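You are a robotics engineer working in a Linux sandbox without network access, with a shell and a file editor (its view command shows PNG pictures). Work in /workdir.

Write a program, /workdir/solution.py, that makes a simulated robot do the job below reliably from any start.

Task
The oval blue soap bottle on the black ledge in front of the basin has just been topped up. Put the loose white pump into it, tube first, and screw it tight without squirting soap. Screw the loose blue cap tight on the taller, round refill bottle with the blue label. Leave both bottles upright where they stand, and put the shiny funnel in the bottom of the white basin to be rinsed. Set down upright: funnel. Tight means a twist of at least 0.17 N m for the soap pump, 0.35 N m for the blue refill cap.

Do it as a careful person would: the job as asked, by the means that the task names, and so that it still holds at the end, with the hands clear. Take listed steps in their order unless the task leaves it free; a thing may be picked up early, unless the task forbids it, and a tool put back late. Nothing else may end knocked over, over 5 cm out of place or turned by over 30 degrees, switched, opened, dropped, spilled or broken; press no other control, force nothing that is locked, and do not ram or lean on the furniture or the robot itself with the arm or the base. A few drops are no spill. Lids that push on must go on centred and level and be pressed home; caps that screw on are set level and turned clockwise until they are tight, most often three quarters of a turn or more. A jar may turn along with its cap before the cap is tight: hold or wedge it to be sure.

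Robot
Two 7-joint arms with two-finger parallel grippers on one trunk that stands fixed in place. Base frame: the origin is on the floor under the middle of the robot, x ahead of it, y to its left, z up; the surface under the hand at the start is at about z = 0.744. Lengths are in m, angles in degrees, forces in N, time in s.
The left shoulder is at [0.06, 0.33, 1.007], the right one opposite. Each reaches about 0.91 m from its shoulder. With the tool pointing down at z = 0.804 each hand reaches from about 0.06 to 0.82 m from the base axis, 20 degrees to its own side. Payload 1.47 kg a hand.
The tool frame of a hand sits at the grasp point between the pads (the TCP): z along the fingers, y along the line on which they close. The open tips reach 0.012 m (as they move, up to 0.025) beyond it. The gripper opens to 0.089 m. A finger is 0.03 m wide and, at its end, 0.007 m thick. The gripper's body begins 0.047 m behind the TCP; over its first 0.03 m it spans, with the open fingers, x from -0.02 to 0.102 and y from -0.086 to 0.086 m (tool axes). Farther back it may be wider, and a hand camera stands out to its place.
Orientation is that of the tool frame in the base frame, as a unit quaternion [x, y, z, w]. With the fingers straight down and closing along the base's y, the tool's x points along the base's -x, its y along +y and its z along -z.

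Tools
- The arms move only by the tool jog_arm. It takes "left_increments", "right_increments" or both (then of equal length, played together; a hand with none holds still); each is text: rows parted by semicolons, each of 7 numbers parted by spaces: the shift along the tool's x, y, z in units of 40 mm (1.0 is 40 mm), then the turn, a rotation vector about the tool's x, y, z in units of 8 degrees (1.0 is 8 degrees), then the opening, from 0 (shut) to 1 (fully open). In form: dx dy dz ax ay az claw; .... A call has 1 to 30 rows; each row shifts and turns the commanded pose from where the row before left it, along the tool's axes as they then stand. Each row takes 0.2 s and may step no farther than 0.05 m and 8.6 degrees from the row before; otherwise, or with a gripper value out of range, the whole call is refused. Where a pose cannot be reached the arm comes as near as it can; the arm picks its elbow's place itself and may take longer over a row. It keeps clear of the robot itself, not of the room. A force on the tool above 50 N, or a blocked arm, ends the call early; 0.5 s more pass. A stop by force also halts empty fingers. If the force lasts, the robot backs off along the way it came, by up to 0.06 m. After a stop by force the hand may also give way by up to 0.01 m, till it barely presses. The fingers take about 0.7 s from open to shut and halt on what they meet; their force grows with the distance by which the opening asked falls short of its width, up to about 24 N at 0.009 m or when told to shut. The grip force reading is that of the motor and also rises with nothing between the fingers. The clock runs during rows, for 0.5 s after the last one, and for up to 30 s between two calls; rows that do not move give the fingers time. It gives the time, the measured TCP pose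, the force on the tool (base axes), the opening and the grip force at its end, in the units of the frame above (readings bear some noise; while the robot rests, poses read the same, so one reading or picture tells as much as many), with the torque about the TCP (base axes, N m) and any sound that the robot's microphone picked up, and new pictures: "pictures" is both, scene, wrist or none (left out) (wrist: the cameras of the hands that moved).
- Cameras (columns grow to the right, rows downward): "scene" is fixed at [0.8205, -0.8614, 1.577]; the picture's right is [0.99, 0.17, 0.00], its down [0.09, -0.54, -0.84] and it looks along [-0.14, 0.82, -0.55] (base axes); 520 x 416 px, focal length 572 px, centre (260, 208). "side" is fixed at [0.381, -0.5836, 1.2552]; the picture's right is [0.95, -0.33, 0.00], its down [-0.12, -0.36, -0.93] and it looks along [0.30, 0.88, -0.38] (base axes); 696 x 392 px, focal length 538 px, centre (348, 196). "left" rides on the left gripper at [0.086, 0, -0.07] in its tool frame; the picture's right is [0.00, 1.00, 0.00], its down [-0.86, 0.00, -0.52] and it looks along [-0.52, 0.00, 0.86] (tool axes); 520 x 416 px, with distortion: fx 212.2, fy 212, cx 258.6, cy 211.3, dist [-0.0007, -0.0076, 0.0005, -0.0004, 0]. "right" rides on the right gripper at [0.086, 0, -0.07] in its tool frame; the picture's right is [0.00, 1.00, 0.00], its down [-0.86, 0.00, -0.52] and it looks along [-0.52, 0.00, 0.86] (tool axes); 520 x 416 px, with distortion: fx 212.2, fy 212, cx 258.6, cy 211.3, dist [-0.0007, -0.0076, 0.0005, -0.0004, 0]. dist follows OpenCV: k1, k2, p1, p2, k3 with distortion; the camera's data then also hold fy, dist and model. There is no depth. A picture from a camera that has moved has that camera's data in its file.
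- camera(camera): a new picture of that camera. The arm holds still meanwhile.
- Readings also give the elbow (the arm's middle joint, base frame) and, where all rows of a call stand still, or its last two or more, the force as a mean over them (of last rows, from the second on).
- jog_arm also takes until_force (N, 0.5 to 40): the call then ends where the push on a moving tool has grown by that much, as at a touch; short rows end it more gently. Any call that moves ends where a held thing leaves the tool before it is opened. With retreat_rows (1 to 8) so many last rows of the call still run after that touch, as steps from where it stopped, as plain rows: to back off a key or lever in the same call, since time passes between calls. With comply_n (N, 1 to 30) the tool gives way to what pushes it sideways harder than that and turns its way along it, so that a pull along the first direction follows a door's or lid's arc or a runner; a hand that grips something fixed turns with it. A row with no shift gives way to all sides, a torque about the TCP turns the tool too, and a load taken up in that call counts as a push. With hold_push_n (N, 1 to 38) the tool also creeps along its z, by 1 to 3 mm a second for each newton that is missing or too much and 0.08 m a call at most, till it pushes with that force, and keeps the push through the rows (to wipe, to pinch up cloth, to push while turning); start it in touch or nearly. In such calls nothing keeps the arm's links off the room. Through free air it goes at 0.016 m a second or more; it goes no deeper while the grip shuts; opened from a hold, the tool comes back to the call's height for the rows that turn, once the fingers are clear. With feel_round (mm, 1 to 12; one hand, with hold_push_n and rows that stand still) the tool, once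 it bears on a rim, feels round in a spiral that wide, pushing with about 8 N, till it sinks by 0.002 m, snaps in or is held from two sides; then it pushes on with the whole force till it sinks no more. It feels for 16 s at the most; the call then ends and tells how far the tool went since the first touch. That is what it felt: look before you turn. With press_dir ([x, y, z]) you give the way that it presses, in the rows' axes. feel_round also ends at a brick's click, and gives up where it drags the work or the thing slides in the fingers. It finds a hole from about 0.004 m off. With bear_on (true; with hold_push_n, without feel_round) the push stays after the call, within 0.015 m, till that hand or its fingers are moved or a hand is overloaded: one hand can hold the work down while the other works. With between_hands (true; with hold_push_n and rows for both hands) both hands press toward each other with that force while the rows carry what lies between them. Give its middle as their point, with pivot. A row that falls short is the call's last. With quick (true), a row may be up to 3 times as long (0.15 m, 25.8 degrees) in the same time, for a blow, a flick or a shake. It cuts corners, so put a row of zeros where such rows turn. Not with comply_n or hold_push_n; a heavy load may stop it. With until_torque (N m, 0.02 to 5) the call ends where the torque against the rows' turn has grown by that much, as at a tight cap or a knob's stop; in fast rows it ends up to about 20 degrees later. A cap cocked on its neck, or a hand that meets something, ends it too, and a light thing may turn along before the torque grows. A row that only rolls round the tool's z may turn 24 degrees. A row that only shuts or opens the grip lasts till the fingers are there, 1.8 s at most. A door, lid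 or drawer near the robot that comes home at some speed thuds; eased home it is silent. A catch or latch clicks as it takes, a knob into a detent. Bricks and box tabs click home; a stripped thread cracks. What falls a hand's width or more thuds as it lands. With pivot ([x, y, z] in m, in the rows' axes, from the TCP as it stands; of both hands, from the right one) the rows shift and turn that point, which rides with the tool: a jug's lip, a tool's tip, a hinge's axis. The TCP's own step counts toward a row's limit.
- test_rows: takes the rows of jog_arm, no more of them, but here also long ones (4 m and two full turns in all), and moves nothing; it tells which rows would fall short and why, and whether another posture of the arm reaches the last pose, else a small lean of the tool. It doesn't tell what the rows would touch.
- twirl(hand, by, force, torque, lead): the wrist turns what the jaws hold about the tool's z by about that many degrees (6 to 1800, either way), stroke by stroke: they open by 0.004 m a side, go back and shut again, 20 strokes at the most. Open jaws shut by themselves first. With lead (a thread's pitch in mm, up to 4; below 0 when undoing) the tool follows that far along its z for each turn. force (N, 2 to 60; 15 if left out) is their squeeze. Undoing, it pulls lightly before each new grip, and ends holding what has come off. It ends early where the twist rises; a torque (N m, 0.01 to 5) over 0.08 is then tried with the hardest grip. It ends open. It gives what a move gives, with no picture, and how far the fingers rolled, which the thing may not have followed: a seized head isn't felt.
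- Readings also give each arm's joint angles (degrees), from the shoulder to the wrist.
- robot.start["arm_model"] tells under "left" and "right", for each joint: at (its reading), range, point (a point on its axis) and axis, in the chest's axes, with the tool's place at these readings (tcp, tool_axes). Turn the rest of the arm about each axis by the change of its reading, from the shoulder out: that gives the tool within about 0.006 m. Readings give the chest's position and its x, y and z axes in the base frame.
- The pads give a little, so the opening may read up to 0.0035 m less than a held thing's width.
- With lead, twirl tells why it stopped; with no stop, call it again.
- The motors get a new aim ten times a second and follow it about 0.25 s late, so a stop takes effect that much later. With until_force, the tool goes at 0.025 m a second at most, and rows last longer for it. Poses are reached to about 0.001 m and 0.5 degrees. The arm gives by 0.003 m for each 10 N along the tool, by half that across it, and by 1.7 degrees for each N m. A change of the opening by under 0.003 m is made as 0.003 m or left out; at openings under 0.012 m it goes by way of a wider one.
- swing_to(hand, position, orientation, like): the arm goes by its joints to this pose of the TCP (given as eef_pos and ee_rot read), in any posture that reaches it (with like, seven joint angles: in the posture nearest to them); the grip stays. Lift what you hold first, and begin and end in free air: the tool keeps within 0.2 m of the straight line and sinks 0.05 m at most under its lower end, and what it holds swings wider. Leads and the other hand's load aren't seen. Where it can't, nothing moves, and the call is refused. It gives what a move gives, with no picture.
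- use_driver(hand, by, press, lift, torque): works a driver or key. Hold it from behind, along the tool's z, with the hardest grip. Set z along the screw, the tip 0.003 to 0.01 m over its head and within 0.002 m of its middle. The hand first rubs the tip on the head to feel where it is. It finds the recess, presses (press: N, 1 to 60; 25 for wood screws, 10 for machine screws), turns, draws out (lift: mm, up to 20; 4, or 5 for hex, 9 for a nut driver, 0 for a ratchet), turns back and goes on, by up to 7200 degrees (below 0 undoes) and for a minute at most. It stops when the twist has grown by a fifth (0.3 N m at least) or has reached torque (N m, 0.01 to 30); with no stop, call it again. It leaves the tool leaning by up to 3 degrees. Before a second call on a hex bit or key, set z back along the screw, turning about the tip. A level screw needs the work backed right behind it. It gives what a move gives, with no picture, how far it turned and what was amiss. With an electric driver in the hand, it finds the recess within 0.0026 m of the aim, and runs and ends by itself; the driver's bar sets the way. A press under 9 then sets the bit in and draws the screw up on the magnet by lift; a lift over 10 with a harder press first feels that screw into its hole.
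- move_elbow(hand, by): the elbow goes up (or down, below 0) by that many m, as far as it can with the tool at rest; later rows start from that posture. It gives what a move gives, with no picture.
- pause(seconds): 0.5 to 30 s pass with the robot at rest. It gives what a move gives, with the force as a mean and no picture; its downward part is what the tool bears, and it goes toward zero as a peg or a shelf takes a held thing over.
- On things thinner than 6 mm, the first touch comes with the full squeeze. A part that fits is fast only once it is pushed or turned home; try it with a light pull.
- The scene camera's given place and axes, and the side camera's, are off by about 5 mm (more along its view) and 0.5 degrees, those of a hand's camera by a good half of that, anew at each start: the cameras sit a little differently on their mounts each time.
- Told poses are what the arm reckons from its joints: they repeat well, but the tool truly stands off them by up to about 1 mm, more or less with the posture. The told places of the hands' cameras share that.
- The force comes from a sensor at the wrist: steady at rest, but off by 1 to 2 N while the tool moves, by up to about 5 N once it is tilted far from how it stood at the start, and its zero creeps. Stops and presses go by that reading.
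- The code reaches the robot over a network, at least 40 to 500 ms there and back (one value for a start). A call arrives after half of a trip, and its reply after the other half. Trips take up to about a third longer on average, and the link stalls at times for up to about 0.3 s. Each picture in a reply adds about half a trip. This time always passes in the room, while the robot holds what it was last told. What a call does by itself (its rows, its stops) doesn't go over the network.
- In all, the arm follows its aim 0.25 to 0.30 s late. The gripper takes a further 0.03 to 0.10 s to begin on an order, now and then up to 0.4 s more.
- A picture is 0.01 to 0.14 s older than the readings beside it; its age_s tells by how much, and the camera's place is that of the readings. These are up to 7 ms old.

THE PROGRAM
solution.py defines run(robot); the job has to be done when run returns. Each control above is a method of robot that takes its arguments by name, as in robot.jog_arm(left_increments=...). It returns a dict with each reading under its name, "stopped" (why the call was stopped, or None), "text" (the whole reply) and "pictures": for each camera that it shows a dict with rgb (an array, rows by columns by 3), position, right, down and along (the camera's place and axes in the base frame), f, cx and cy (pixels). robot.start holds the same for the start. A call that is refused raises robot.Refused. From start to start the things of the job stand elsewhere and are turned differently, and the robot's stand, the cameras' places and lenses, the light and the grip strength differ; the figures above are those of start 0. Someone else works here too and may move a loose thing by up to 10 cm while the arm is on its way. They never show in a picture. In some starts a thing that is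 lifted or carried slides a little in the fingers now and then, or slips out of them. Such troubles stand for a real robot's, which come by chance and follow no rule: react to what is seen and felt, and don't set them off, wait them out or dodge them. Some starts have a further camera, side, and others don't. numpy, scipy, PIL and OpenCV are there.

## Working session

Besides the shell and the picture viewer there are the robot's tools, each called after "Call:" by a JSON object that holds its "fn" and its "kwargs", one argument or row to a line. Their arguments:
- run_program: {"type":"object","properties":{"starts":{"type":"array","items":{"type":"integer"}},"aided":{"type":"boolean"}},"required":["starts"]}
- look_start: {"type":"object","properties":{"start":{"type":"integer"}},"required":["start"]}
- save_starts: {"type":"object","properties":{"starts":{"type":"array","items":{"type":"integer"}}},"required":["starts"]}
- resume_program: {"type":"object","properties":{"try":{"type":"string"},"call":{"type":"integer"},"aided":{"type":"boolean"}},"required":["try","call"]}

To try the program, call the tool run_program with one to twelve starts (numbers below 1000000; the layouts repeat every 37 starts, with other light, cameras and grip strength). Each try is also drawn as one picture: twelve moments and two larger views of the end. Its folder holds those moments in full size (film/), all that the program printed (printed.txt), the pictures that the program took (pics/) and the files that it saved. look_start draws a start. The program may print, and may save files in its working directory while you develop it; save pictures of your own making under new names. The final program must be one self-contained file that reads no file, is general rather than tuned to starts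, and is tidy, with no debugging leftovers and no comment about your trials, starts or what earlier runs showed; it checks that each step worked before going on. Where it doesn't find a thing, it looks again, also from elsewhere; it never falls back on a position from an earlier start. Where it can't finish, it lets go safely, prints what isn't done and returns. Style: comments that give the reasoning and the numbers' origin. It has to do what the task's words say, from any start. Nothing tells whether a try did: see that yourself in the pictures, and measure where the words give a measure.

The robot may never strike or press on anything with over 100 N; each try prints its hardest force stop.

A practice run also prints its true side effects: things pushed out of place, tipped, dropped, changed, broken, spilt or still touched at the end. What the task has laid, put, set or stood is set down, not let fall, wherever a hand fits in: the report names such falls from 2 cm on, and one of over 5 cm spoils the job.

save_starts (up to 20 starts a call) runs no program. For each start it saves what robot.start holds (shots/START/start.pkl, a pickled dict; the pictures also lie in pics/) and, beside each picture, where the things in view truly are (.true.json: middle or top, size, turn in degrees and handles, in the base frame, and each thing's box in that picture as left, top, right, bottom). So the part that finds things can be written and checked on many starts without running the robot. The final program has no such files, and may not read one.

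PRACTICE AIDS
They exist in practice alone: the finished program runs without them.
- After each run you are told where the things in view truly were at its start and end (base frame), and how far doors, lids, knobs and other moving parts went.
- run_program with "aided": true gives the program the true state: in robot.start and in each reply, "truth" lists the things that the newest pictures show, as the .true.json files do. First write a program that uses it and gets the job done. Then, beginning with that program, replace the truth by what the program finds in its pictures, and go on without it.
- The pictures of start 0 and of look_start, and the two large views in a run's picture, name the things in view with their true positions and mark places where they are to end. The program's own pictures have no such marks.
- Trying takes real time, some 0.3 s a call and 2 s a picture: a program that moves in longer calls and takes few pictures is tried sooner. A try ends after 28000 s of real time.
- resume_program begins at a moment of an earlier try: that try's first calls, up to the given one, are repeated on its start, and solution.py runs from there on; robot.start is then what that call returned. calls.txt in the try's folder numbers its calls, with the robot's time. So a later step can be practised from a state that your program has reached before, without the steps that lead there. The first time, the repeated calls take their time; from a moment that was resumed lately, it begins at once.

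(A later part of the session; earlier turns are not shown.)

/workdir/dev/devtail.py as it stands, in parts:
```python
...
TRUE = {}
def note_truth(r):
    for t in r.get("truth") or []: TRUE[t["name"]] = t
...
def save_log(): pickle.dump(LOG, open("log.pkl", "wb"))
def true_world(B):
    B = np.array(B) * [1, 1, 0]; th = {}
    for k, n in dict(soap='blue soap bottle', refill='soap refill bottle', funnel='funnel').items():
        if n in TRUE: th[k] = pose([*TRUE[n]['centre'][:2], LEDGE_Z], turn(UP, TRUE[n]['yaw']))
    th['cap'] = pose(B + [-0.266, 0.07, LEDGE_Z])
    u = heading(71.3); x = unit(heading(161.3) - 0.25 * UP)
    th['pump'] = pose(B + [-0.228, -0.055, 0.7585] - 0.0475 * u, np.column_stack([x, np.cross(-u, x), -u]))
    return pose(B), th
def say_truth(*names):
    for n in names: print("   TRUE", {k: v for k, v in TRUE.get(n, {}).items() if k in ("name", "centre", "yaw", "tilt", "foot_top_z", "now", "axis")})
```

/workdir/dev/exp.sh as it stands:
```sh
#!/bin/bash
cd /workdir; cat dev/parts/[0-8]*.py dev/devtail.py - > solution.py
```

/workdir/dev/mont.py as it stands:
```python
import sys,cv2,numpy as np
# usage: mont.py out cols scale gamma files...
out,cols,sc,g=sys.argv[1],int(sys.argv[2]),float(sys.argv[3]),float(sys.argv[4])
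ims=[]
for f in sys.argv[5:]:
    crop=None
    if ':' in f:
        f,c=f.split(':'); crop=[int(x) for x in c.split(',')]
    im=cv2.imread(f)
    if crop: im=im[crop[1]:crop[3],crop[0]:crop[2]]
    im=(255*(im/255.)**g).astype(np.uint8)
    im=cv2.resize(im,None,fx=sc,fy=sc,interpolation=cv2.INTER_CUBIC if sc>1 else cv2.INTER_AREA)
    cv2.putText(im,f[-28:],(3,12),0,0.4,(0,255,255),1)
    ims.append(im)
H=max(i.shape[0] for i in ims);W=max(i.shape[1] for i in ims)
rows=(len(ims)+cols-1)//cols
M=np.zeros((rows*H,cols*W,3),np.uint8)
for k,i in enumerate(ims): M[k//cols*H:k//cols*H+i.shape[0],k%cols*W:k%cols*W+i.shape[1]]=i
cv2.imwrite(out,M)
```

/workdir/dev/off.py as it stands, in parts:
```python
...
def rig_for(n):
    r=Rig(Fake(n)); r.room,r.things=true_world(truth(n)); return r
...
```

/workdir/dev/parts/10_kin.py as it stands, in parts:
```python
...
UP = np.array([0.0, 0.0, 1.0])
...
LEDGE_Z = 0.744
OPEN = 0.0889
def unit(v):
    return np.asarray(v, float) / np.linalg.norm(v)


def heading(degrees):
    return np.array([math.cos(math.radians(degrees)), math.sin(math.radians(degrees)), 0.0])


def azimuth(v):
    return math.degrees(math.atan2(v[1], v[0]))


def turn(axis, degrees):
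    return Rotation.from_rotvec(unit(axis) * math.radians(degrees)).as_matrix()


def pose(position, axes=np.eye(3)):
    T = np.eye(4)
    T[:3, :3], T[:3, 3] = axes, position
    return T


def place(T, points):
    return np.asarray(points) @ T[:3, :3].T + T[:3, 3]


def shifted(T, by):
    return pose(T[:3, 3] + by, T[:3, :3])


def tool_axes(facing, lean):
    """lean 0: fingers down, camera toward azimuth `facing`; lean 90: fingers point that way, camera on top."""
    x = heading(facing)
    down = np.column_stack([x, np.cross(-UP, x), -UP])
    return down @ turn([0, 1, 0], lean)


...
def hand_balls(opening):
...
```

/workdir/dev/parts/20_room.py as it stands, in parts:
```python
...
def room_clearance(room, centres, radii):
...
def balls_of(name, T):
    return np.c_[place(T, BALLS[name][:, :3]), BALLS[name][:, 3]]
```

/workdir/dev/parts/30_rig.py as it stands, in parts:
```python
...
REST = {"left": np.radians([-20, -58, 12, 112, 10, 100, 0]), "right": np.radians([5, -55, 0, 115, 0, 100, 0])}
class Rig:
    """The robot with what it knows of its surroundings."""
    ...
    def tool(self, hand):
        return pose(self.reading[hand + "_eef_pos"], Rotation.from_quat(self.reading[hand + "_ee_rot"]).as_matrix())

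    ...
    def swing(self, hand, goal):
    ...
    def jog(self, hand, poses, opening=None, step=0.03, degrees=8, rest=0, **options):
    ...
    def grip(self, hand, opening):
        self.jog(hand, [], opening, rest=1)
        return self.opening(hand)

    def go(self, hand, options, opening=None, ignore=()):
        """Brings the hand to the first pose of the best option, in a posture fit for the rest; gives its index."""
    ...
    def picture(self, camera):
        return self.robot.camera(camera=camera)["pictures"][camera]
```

Call:
{"fn": "run_program", "kwargs": {
  "starts": [4],
  "aided": true
}}

```text
start 4: the program ran to its end; ended at 23 s after 15 calls; force stops 0; side effects: soap head is still touched; picture: runs/008_start4/film.png
truly, at the start (base frame, m): blue soap bottle middle [0.516, 0.207, 0.805], turned -96.0 degrees; soap refill bottle middle [0.524, -0.01, 0.83], turned 169.0 degrees; funnel middle [0.519, 0.434, 0.783], turned 41.0 degrees; basin top [0.766, 0.22, 0.78], turned -90.0 degrees; blue refill cap middle [0.5, 0.29, 0.753], turned -90.0 degrees; soap pump head middle [0.504, 0.09, 0.755], slid to -0.0 (shut 0.0, open 0.011); soap pump middle [0.538, 0.165, 0.758], turned -19.0 degrees
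truly, at the end (base frame, m): blue soap bottle middle [0.516, 0.206, 0.805], turned -97.0 degrees; soap refill bottle middle [0.524, -0.01, 0.83], turned 169.0 degrees; funnel middle [0.519, 0.434, 0.783], turned 41.0 degrees; basin top [0.766, 0.22, 0.78], turned -90.0 degrees; soap pump head middle [0.518, 0.198, 1.035], slid to -0.0 (shut 0.0, open 0.011); soap pump middle [0.524, 0.201, 0.953], turned -5.0 degrees; blue refill cap middle [0.5, 0.29, 0.753], turned -90.0 degrees; tap knob middle [0.869, 0.216, 1.034], turned to 0.0 degrees (shut 0.0, open 90.0)
truly, parts that move: soap pump head slides from 0 (shut) to 11 (open) mm: -0 at the start, -0 to -0 on the way, -0 at the end; tap knob turns from 0 (shut) to 90 (open) degrees: 0 at the start, 0 to 0 on the way, 0 at the end
#1 3.9 swing_to left  [0.264, 0.2835, 1.2711] q [-18, -58, 12, 112, 9, 100, 1] dq 2 F [0.2, -0.7, -0.1] M [0.09, 0.03, 0.05] w 0.0887 0.0  
#2 7.1 jog_arm right  [0.4387, 0.1092, 0.842] q [46, 27, 13, 107, -48, 50, -71]  F [0.1, -0.1, 0.1] M [0.02, 0.03, 0.02] w 0.0887 0.2  
#3 8.2 jog_arm right  [0.439, 0.1089, 0.8423] q [46, 27, 13, 107, -48, 50, -71]  F [0.2, -0.2, 0.2] M [0.02, 0.05, 0.01] w 0.0241 0.1  
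#4 snap right pre
#5 10.5 jog_arm right  [0.4775, 0.0969, 0.7739] q [45, 36, 9, 104, -54, 43, -68]  F [-0.3, 0.3, 1.7] M [-0.01, 0.08, -0.01] w 0.0235 0.1  
#6 snap right at
#7 12.0 jog_arm right  [0.4776, 0.0966, 0.774] q [45, 36, 9, 104, -54, 43, -68]  F [0.1, -0.2, 0.8] M [0.0, 0.03, -0.02] w 0.0133 28.1  
#8 snap right gripped
#9 15.9 jog_arm right  [0.4558, 0.0976, 0.9734] q [43, 16, 16, 101, -39, 62, -85]  F [0.0, 0.0, 0.1] M [0.0, 0.02, 0.01] w 0.0133 27.9  
#10 snap right lifted
   TRUE {'name': 'soap pump', 'centre': [0.515, 0.166, 0.949], 'yaw': -35.0, 'tilt': 85, 'foot_top_z': [0.927, 0.972]}
   TRUE {'name': 'soap pump head', 'centre': [0.483, 0.09, 0.954], 'axis': [0.28, 0.95, -0.09], 'now': -0.0}
#11 20.3 jog_arm right  [0.4898, 0.1786, 1.0364] q [58, 21, 8, 111, -116, 66, -134]  F [0.1, -0.4, 0.3] M [-0.02, 0.05, 0.06] w 0.0133 28.2  
#12 21.3 jog_arm right  [0.4899, 0.1785, 1.0378] q [58, 20, 8, 112, -117, 66, -133]  F [0.4, -0.2, 0.1] M [-0.02, 0.02, 0.03] w 0.0133 28.1  
#13 snap right hover
#14 snap scene 
#15 snap side 
   TRUE {'name': 'soap pump', 'centre': [0.524, 0.201, 0.953], 'yaw': -5.0, 'tilt': 5, 'foot_top_z': [0.89, 1.016]}
   TRUE {'name': 'soap pump head', 'centre': [0.518, 0.198, 1.035], 'axis': [0.07, -0.07, -1.0], 'now': -0.0}
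```

```bash
cd /workdir; python3 dev/mont.py /tmp/a.png 3 1.3 0.7 $(ls runs/008_start4/pics/*right.png | tail -5) $(ls runs/008_start4/pics/*side.png | tail -1):100,0,620,392
```

```text
(no output)
```

View /tmp/a.png

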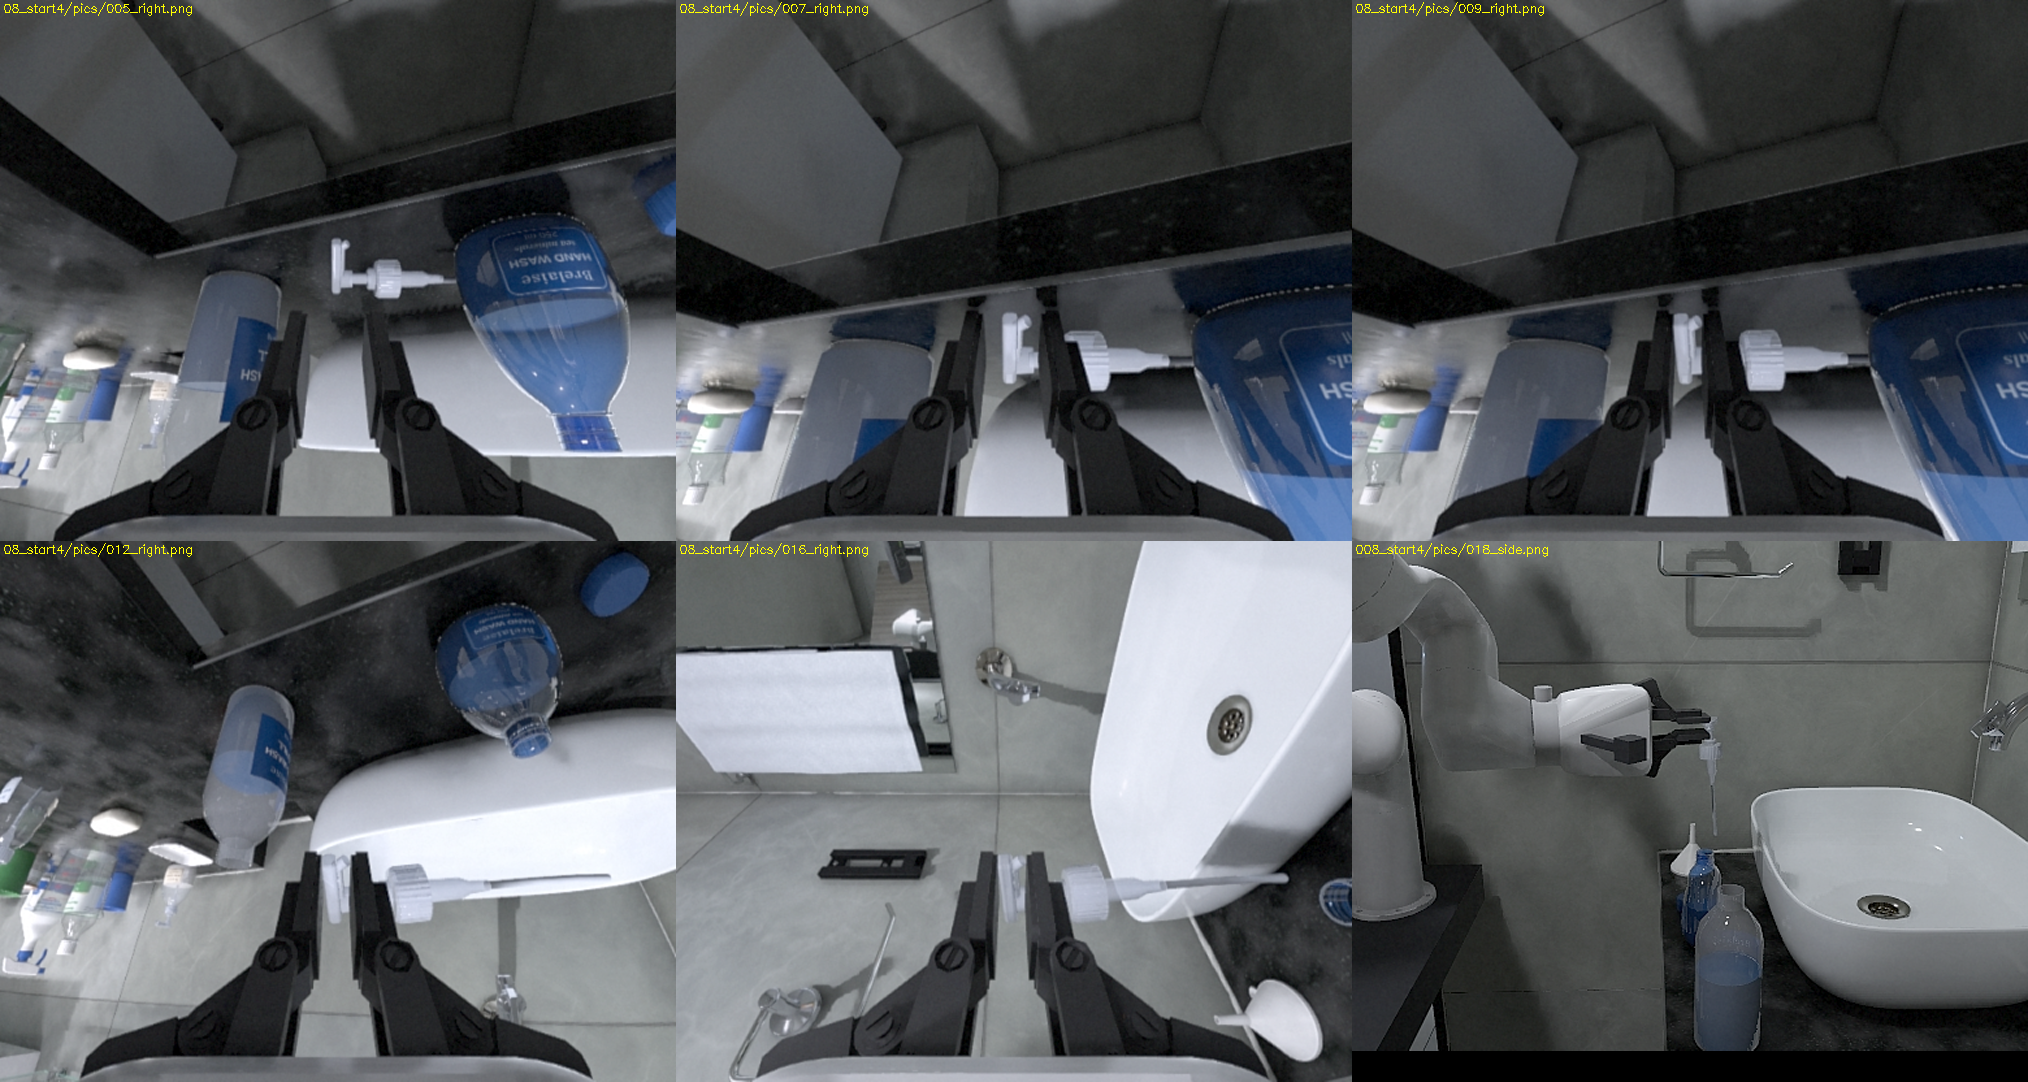

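```bash
cd /workdir; cat >> dev/devtail.py <<'E'
def true_pump(guess):
    a = -unit(TRUE['soap pump head']['axis']); c = np.array(TRUE['soap pump']['centre']) + 0.0475 * a
    x = np.array(TRUE['soap pump head']['centre']) - c; x = unit(x - a * (x @ a))
    if guess is not None: x = guess[:3, 0]; x = unit(x - a * (x @ a))
    return pose(c, np.column_stack([x, np.cross(a, x), a]))
def true_soap():
    t = TRUE['blue soap bottle']; return pose([*t['centre'][:2], LEDGE_Z], turn(UP, t['yaw']))
def dev_pick(r):
    r.swing('left',REST['left'])
    P=r.things['pump'];lean=30;h='right'
    R=tool_axes(161.3,-lean)
    p=place(P,[0.028,0,0.037]); p[2]=LEDGE_Z+0.0015+0.0245*math.cos(math.radians(lean))+0.013*math.sin(math.radians(lean))
    p-=R[:,2]*[1,1,0]*0.018
    G=pose(p,R); inhand=np.linalg.inv(G)@P
    r.go(h,[(0,[shifted(G,-0.08*R[:,2]),G,shifted(G,[-0.02,0,0.2])])],0.024,['pump','soap'])
    r.jog(h,[G],step=0.015); r.grip(h,0); r.held[h]=('pump',inhand)
    r.jog(h,[shifted(G,[0.003,-0.003,0.005]),shifted(G,[0.008,-0.015,0.03]),shifted(G,[-0.02,0,0.2])],step=0.015); r.picture(h,'lifted')
E
dev/exp.sh <<'E'
def run(robot):
    r=Rig(robot); note_truth(robot.start); r.room,r.things=true_world(TRUE['basin']['top'])
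    try:
        dev_pick(r); h='right'
        P=true_pump(r.tool(h)@r.held[h][1]); inhand=np.linalg.inv(r.tool(h))@P; r.held[h]=('pump',inhand); print(inhand)
        N=true_soap()[:3,3]
        I=pose(N+[0,0,0.12],turn(UP,-100))@np.linalg.inv(inhand); print(I)
        r.go(h,[(0,[shifted(I,0.13*UP),I])],None,['soap']); r.picture(h); say_truth('soap pump','soap pump head','blue soap bottle')
        r.jog(h,[shifted(I,0.03*UP)],step=0.01); r.picture(h); say_truth('soap pump','soap pump head','blue soap bottle')
        print(I[:3,3]);r.jog(h,[shifted(I,-0.004*UP)],step=0.002,until_force=1.5); r.picture(h); say_truth('soap pump','soap pump head','blue soap bottle')
        r.grip(h,0.022); r.picture(h); say_truth('soap pump','soap pump head','blue soap bottle')
        T=r.tool(h); r.jog(h,[shifted(T,-0.07*T[:3,2])],step=0.015); r.held[h]=None; r.picture(h); say_truth('soap pump','soap pump head','blue soap bottle')
        r.things['pump']=pose(N+[0,0,0.12],turn(UP,-100))
        opts=[]
        for az in (0,10,20):
            H=pose(N+[0,0,0.04]-0.003*heading(az),tool_axes(az,90)); opts.append((az/5000,[shifted(H,-0.08*heading(az)),H]))
        i=r.go(h,opts,OPEN,['soap']); r.picture(h,'prehold')
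        r.jog(h,opts[i][1][1:],step=0.015); r.picture(h,'athold'); r.grip(h,0); r.picture(h,'hold'); say_truth('soap pump','soap pump head','blue soap bottle')
    finally: save_log()
E
```

```text
(no output)
```

Call:
{"fn": "run_program", "kwargs": {
  "starts": [4],
  "aided": true
}}

```text
start 4: the program crashed; ended at 33 s after 18 calls; force stops 0; side effects: soap bottle/cap on the floor; picture: runs/009_start4/film.png
truly, at the start (base frame, m): blue soap bottle middle [0.516, 0.207, 0.805], turned -96.0 degrees; soap refill bottle middle [0.524, -0.01, 0.83], turned 169.0 degrees; funnel middle [0.519, 0.434, 0.783], turned 41.0 degrees; basin top [0.766, 0.22, 0.78], turned -90.0 degrees; blue refill cap middle [0.5, 0.29, 0.753], turned -90.0 degrees; soap pump head middle [0.504, 0.09, 0.755], slid to -0.0 (shut 0.0, open 0.011); soap pump middle [0.538, 0.165, 0.758], turned -19.0 degrees
truly, at the end (base frame, m): blue soap bottle middle [0.517, 0.207, 0.805], turned -95.0 degrees; soap refill bottle middle [0.524, -0.01, 0.83], turned 169.0 degrees; funnel middle [0.519, 0.434, 0.783], turned 41.0 degrees; basin top [0.766, 0.22, 0.78], turned -90.0 degrees; blue refill cap middle [0.5, 0.29, 0.753], turned -90.0 degrees
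truly, parts that move: soap pump head slides from 0 (shut) to 11 (open) mm: -0 at the start, -0 to -0 on the way, -0 at the end; tap knob turns from 0 (shut) to 90 (open) degrees: 0 at the start, 0 to 0 on the way, 0 at the end
, 'centre': [0.52, 0.207, 0.806], 'yaw': -96.0, 'tilt': 4, 'foot_top_z': [0.743, 0.87]}
[0.4935 0.178  0.905 ]
#13 28.9 jog_arm right {'until_force': 1.5} [0.4927, 0.1785, 0.9206] q [57, 33, 10, 107, -112, 68, -130]  F [-0.4, -0.5, 1.1] M [0.01, 0.05, 0.06] w 0.0067 27.9 stopped in row 9 (right hand): the force on the tool changed by as much as was asked; the commanded pose now lies on the row's line, as far along as the tool got ["stopped in row 9 (right hand): the force on the tool changed by as much as was asked; the commanded pose now lies on the row's line, as far along as the tool got"]
#14 snap right 
   TRUE {'name': 'soap pump', 'centre': [0.5, 0.204, 0.831], 'yaw': 8.0, 'tilt': 11, 'foot_top_z': [0.768, 0.895]}
   TRUE {'name': 'soap pump head', 'centre': [0.517, 0.199, 0.912], 'axis': [-0.19, -0.04, -0.98], 'now': 0.0}
   TRUE {'name': 'blue soap bottle', 'centre': [0.522, 0.207, 0.806], 'yaw': -95.0, 'tilt': 4, 'foot_top_z': [0.743, 0.87]}
#15 30.5 jog_arm right  [0.4931, 0.1778, 0.9205] q [57, 33, 10, 108, -112, 68, -130]  F [0.3, -0.2, 0.4] M [-0.01, 0.05, 0.03] w 0.022 0.0  
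#16 snap right 
   TRUE {'name': 'soap pump', 'centre': [0.353, 0.141, 0.732], 'yaw': 93.0, 'tilt': 93, 'foot_top_z': [0.708, 0.755]}
   TRUE {'name': 'soap pump head', 'centre': [0.435, 0.138, 0.72], 'axis': [-1.0, -0.02, 0.05], 'now': -0.0}
   TRUE {'name': 'blue soap bottle', 'centre': [0.517, 0.207, 0.805], 'yaw': -95.0, 'tilt': 0, 'foot_top_z': [0.744, 0.866]}
#17 32.7 jog_arm right  [0.4239, 0.1713, 0.9299] q [61, 27, 13, 115, -107, 74, -130]  F [0.7, -0.3, 0.3] M [0.0, 0.04, 0.05] w 0.022 0.0  ['heard: thud']
#18 snap right 
   TRUE {'name': 'soap pump', 'centre': [0.353, 0.141, 0.732], 'yaw': 93.0, 'tilt': 93, 'foot_top_z': [0.708, 0.755]}
   TRUE {'name': 'soap pump head', 'centre': [0.435, 0.138, 0.72], 'axis': [-1.0, -0.02, 0.05], 'now': -0.0}
   TRUE {'name': 'blue soap bottle', 'centre': [0.517, 0.207, 0.805], 'yaw': -95.0, 'tilt': 0, 'foot_top_z': [0.744, 0.866]}
Traceback (most recent call last):
  File "solution.py", line 423, in run
    i=r.go(h,opts,OPEN,['soap']); r.picture(h,'prehold')
  File "solution.py", line 339, in go
    raise Unfinished("the %s hand has no room there" % hand)
<run_path>.Unfinished: the right hand has no room there
```

```bash
cd /workdir; head -28 runs/009_start4/printed.txt | cut -c1-200; python3 dev/mont.py /tmp/a.png 2 1.5 0.7 $(ls runs/009_start4/pics/*right.png | tail -6| head -4|sed 's/$/:150,150,520,380/')
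```

```text
#1 3.9 swing_to left  [0.2635, 0.2838, 1.2717] q [-18, -58, 12, 112, 9, 100, 1] dq 2 F [0.1, -0.7, 0.0] M [0.09, 0.03, 0.05] w 0.0887 0.0  
#2 7.8 jog_arm right  [0.4398, 0.1082, 0.8423] q [46, 27, 13, 107, -48, 50, -71]  F [0.2, -0.2, 0.2] M [0.02, 0.04, 0.01] w 0.0887 0.2  
#3 9.4 jog_arm right  [0.4387, 0.1099, 0.8428] q [47, 27, 13, 107, -48, 50, -71]  F [0.2, -0.3, 0.3] M [0.03, 0.04, 0.01] w 0.0235 0.1  
#4 11.4 jog_arm right  [0.4761, 0.0965, 0.7739] q [45, 36, 9, 104, -54, 43, -68]  F [0.0, -0.1, 1.9] M [0.04, 0.05, 0.02] w 0.0235 0.0  
#5 12.8 jog_arm right  [0.4759, 0.0965, 0.7739] q [45, 36, 9, 104, -54, 43, -68]  F [1.2, 0.6, 2.9] M [0.04, -0.05, 0.01] w 0.0128 28.0  
#6 16.7 jog_arm right  [0.4563, 0.0957, 0.9732] q [42, 16, 17, 101, -39, 62, -85]  F [0.2, -0.1, 0.3] M [0.01, 0.06, 0.01] w 0.0072 28.3  
#7 snap right lifted
[[ 0.9618  0.2729  0.0231 -0.0275]
 [ 0.0594 -0.1256 -0.9903  0.0365]
 [-0.2673  0.9538 -0.137   0.0306]
 [ 0.      0.      0.      1.    ]]
[[ 0.1017 -0.134   0.9857  0.4935]
 [-0.9945 -0.0367  0.0976  0.178 ]
 [ 0.0231 -0.9903 -0.137   0.905 ]
 [ 0.      0.      0.      1.    ]]
#8 21.7 jog_arm right  [0.4939, 0.1794, 1.0345] q [55, 21, 11, 107, -106, 64, -144]  F [0.3, -0.3, 0.1] M [-0.01, 0.03, 0.05] w 0.0064 27.6  
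#9 22.7 jog_arm right  [0.4939, 0.1777, 1.0357] q [55, 21, 11, 107, -106, 64, -144]  F [0.4, -0.1, 0.1] M [-0.01, 0.02, 0.0] w 0.0064 28.0  
#10 snap right 
   TRUE {'name': 'soap pump', 'centre': [0.506, 0.203, 0.946], 'yaw': 7.0, 'tilt': 8, 'foot_top_z': [0.882, 1.01]}
   TRUE {'name': 'soap pump head', 'centre': [0.519, 0.198, 1.028], 'axis': [-0.14, -0.04, -0.99], 'now': -0.0}
   TRUE {'name': 'blue soap bottle', 'centre': [0.516, 0.207, 0.805], 'yaw': -96.0, 'tilt': 0, 'foot_top_z': [0.744, 0.866]}
#11 26.1 jog_arm right  [0.4923, 0.1786, 0.9342] q [57, 31, 10, 108, -112, 68, -132]  F [-0.3, -0.5, 0.4] M [-0.03, 0.13, 0.07] w 0.0064 27.4  
#12 snap right 
   TRUE {'name': 'soap pump', 'centre': [0.501, 0.204, 0.845], 'yaw': 8.0, 'tilt': 11, 'foot_top_z': [0.782, 0.909]}
   TRUE {'name': 'soap pump head', 'centre': [0.517, 0.199, 0.926], 'axis': [-0.18, -0.04, -0.98], 'now': -0.0}
   TRUE {'name': 'blue soap bottle', 'centre': [0.52, 0.207, 0.806], 'yaw': -96.0, 'tilt': 4, 'foot_top_z': [0.743, 0.87]}
[0.4935 0.178  0.905 ]
#13 28.9 jog_arm right {'until_force': 1.5} [0.4927, 0.1785, 0.9206] q [57, 33, 10, 107, -112, 68, -130]  F [-0.4, -0.5, 1.1] M [0.01, 0.05, 0.06] w 0.0067 27.9 stopped in row 9 (right hand): the forc
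```

View /tmp/a.png

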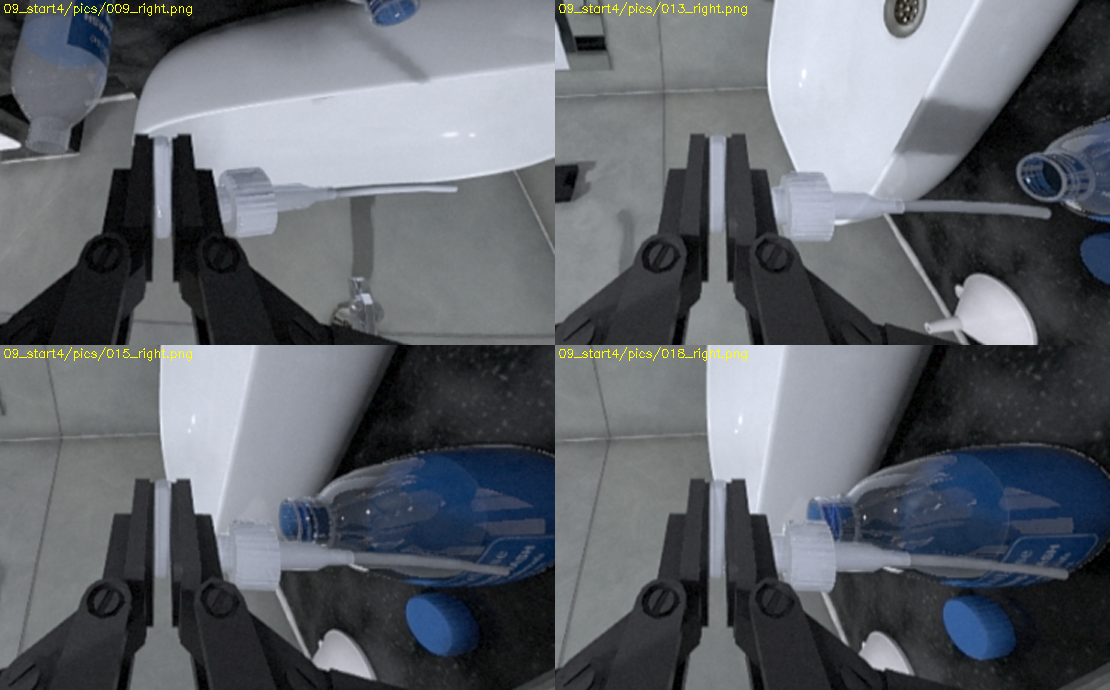

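```bash
cd /workdir; cat > /tmp/t.py <<'E'
exec(open('/workdir/dev/off.py').read())
np.set_printoptions(precision=0)
import itertools
def search(r,cam,dl=(0,)):
    P=r.things['pump'];a=P[:3,2];c=P[:3,3];car=hand_balls(0.037);out=[]
    near=np.vstack([balls_of(n,T) for n,T in r.things.items() if n!='pump'])
    for d,phi,th in itertools.product(dl,(0,10,15,20,25),range(-40,41,5)):
        R=turn(UP,d)@turn(a,phi)@tool_axes(azimuth(a*cam),th)
        if (R[:,2]@[1,0,0])<-0.01 and phi: R=turn(UP,d)@turn(a,-phi)@tool_axes(azimuth(a*cam),th)
        best=-1
        for s in (-0.004,0,0.004,0.008):
            corners=np.array([(x,y,0.0245) for x in (-.013,.013) for y in (-0.0255,0.0255)])@R.T
            depth=(0.7585-LEDGE_Z-0.001+corners[:,2].min())/-R[2,2]
            if 0.0245+depth<0.003: continue
            p=c+s*a+min(depth,0)*R[:,2]
            C=p+car[:,:3]@R.T
            g=(cdist(C,near[:,:3])-near[:,3]).min(1)-car[:,3]
            g2=room_clearance(r.room,C,car[:,3])[car[:,3]>0.005]
            out.append((min(g.min(),g2.min())*1000,d,phi,th,s*1000,(0.0245+depth)*1000))
    out.sort(reverse=True);return np.array(out[0])
for n in range(20):
    r=rig_for(n);print(n,(r.things['refill'][:2,3]-r.room[:2,3])*1000,search(r,1),search(r,-1),search(r,1,(-15,15)),search(r,-1,(-15,15)))
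E
python3 /tmp/t.py
```

```text
0 [-260. -201.] [ 5.  0. 25.  0.  0.  3.] [-2.  0.  0.  5. -4. 12.] [ 11. -15.  20.  -5.   8.   4.] [  4. -15.  10. -10.   8.   7.]
1 [-247. -188.] [12.  0. 25.  0.  8.  3.] [ -5.   0.   0. -10.  -4.  11.] [ 11. -15.  20.  -5.   8.   4.] [  4. -15.  10. -10.   8.   7.]
2 [-231. -181.] [15.  0. 20. -5.  0.  4.] [ -5.   0.   0. -10.  -4.  11.] [  8. -15.  15. -10.  -4.   5.] [  4. -15.  10. -10.   8.   7.]
3 [-226. -257.] [ 35.   0.  15. -15.   8.   4.] [28.  0. 10. 30.  0.  3.] [ 31. -15.  10. -30.   8.   3.] [ 31. -15.  10.  30.   8.   3.]
4 [-242. -230.] [22.  0. 20. -5.  8.  4.] [ 9.  0. 10. 20.  4.  5.] [ 30. -15.  15. -15.   8.   4.] [ 18. -15.  10.  25.   0.   4.]
5 [-244. -244.] [24.  0. 20. -5.  8.  4.] [16.  0. 10. 25.  0.  4.] [ 30. -15.  10. -15.   8.   6.] [ 25. -15.  10.  25.   8.   4.]
6 [-235. -186.] [14.  0. 20. -5.  4.  4.] [ -5.   0.   0. -10.  -4.  11.] [ 12. -15.  15. -10.  -4.   5.] [  4. -15.  10. -10.   8.   7.]
7 [-259. -254.] [24.  0. 20. -5.  8.  4.] [19.  0.  0. 25. -4.  9.] [ 30. -15.  10. -15.   8.   6.] [ 25. -15.  10.  30.   4.   3.]
8 [-230. -201.] [22.  0. 20. -5.  8.  4.] [ 1.  0. 15. 15.  8.  4.] [ 21. -15.  15. -10.   4.   5.] [  7. -15.   0.  10.  -4.  11.]
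9 [-227. -220.] [24.  0. 20. -5.  8.  4.] [11.  0. 10. 20.  4.  5.] [ 30. -15.  15. -15.   8.   4.] [ 17. -15.  10.  25.   0.   4.]
10 [-234. -251.] [ 30.   0.  15. -10.   4.   5.] [22.  0. 10. 25.  8.  4.] [ 30. -15.  10. -30.   8.   3.] [ 30. -15.  10.  30.   8.   3.]
11 [-256. -240.] [20.  0. 20. -5.  4.  4.] [12.  0.  0. 20. -4. 10.] [ 29. -15.  15. -15.   8.   4.] [ 22. -15.  10.  25.   4.   4.]
12 [-241. -247.] [ 24.   0.  15. -10.   0.   5.] [19.  0. 10. 25.  0.  4.] [ 30. -15.  10. -25.   8.   4.] [ 26. -15.  10.  30.   4.   3.]
13 [-234. -237.] [24.  0. 20. -5.  8.  4.] [16.  0. 10. 25.  0.  4.] [ 30. -15.  10. -15.   8.   6.] [ 23. -15.  10.  25.   8.   4.]
14 [-220. -240.] [ 33.   0.  15. -10.   8.   5.] [22.  0. 10. 25.  4.  4.] [ 30. -15.  10. -25.   8.   4.] [ 27. -15.  10.  30.   8.   3.]
15 [-221. -210.] [24.  0. 20. -5.  8.  4.] [ 8.  0. 10. 20.  0.  5.] [ 26. -15.  15. -15.   4.   4.] [ 14. -15.  10.  25.  -4.   4.]
16 [-244. -257.] [ 28.   0.  15. -10.   4.   5.] [24.  0. 10. 30. -4.  3.] [ 30. -15.  10. -30.   8.   3.] [ 30. -15.  10.  30.   8.   3.]
17 [-247. -252.] [ 24.   0.  15. -10.   0.   5.] [19.  0. 10. 25.  4.  4.] [ 30. -15.  10. -25.   8.   4.] [ 27. -15.  10.  30.   4.   3.]
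18 [-254. -234.] [17.  0. 20. -5.  0.  4.] [ 8.  0.  0. 15.  0. 10.] [ 27. -15.  15. -15.   8.   4.] [ 18. -15.  10.  25.   0.   4.]
19 [-243. -186.] [13.  0. 25.  0.  8.  3.] [ -5.   0.   0. -10.  -4.  11.] [ 11. -15.  20.  -5.   8.   4.] [  4. -15.  10. -10.   8.   7.]
```

```bash
cd /workdir && ls dev dev/parts runs && wc -l dev/parts/* dev/*.py
```

```text
dev:
cam.py
devtail.py
exp.sh
lib0.py
mont.py
off.py
parts
rep.py
summ.py

dev/parts:
10_kin.py
20_room.py
30_rig.py

runs:
002_start4
003_start4
004_start4
005_start4
006_start4
007_start4
008_start4
009_start4
  122 dev/parts/10_kin.py
   56 dev/parts/20_room.py
  172 dev/parts/30_rig.py
   42 dev/cam.py
   56 dev/devtail.py
   41 dev/lib0.py
   19 dev/mont.py
   48 dev/off.py
    2 dev/rep.py
    9 dev/summ.py
  567 total
```

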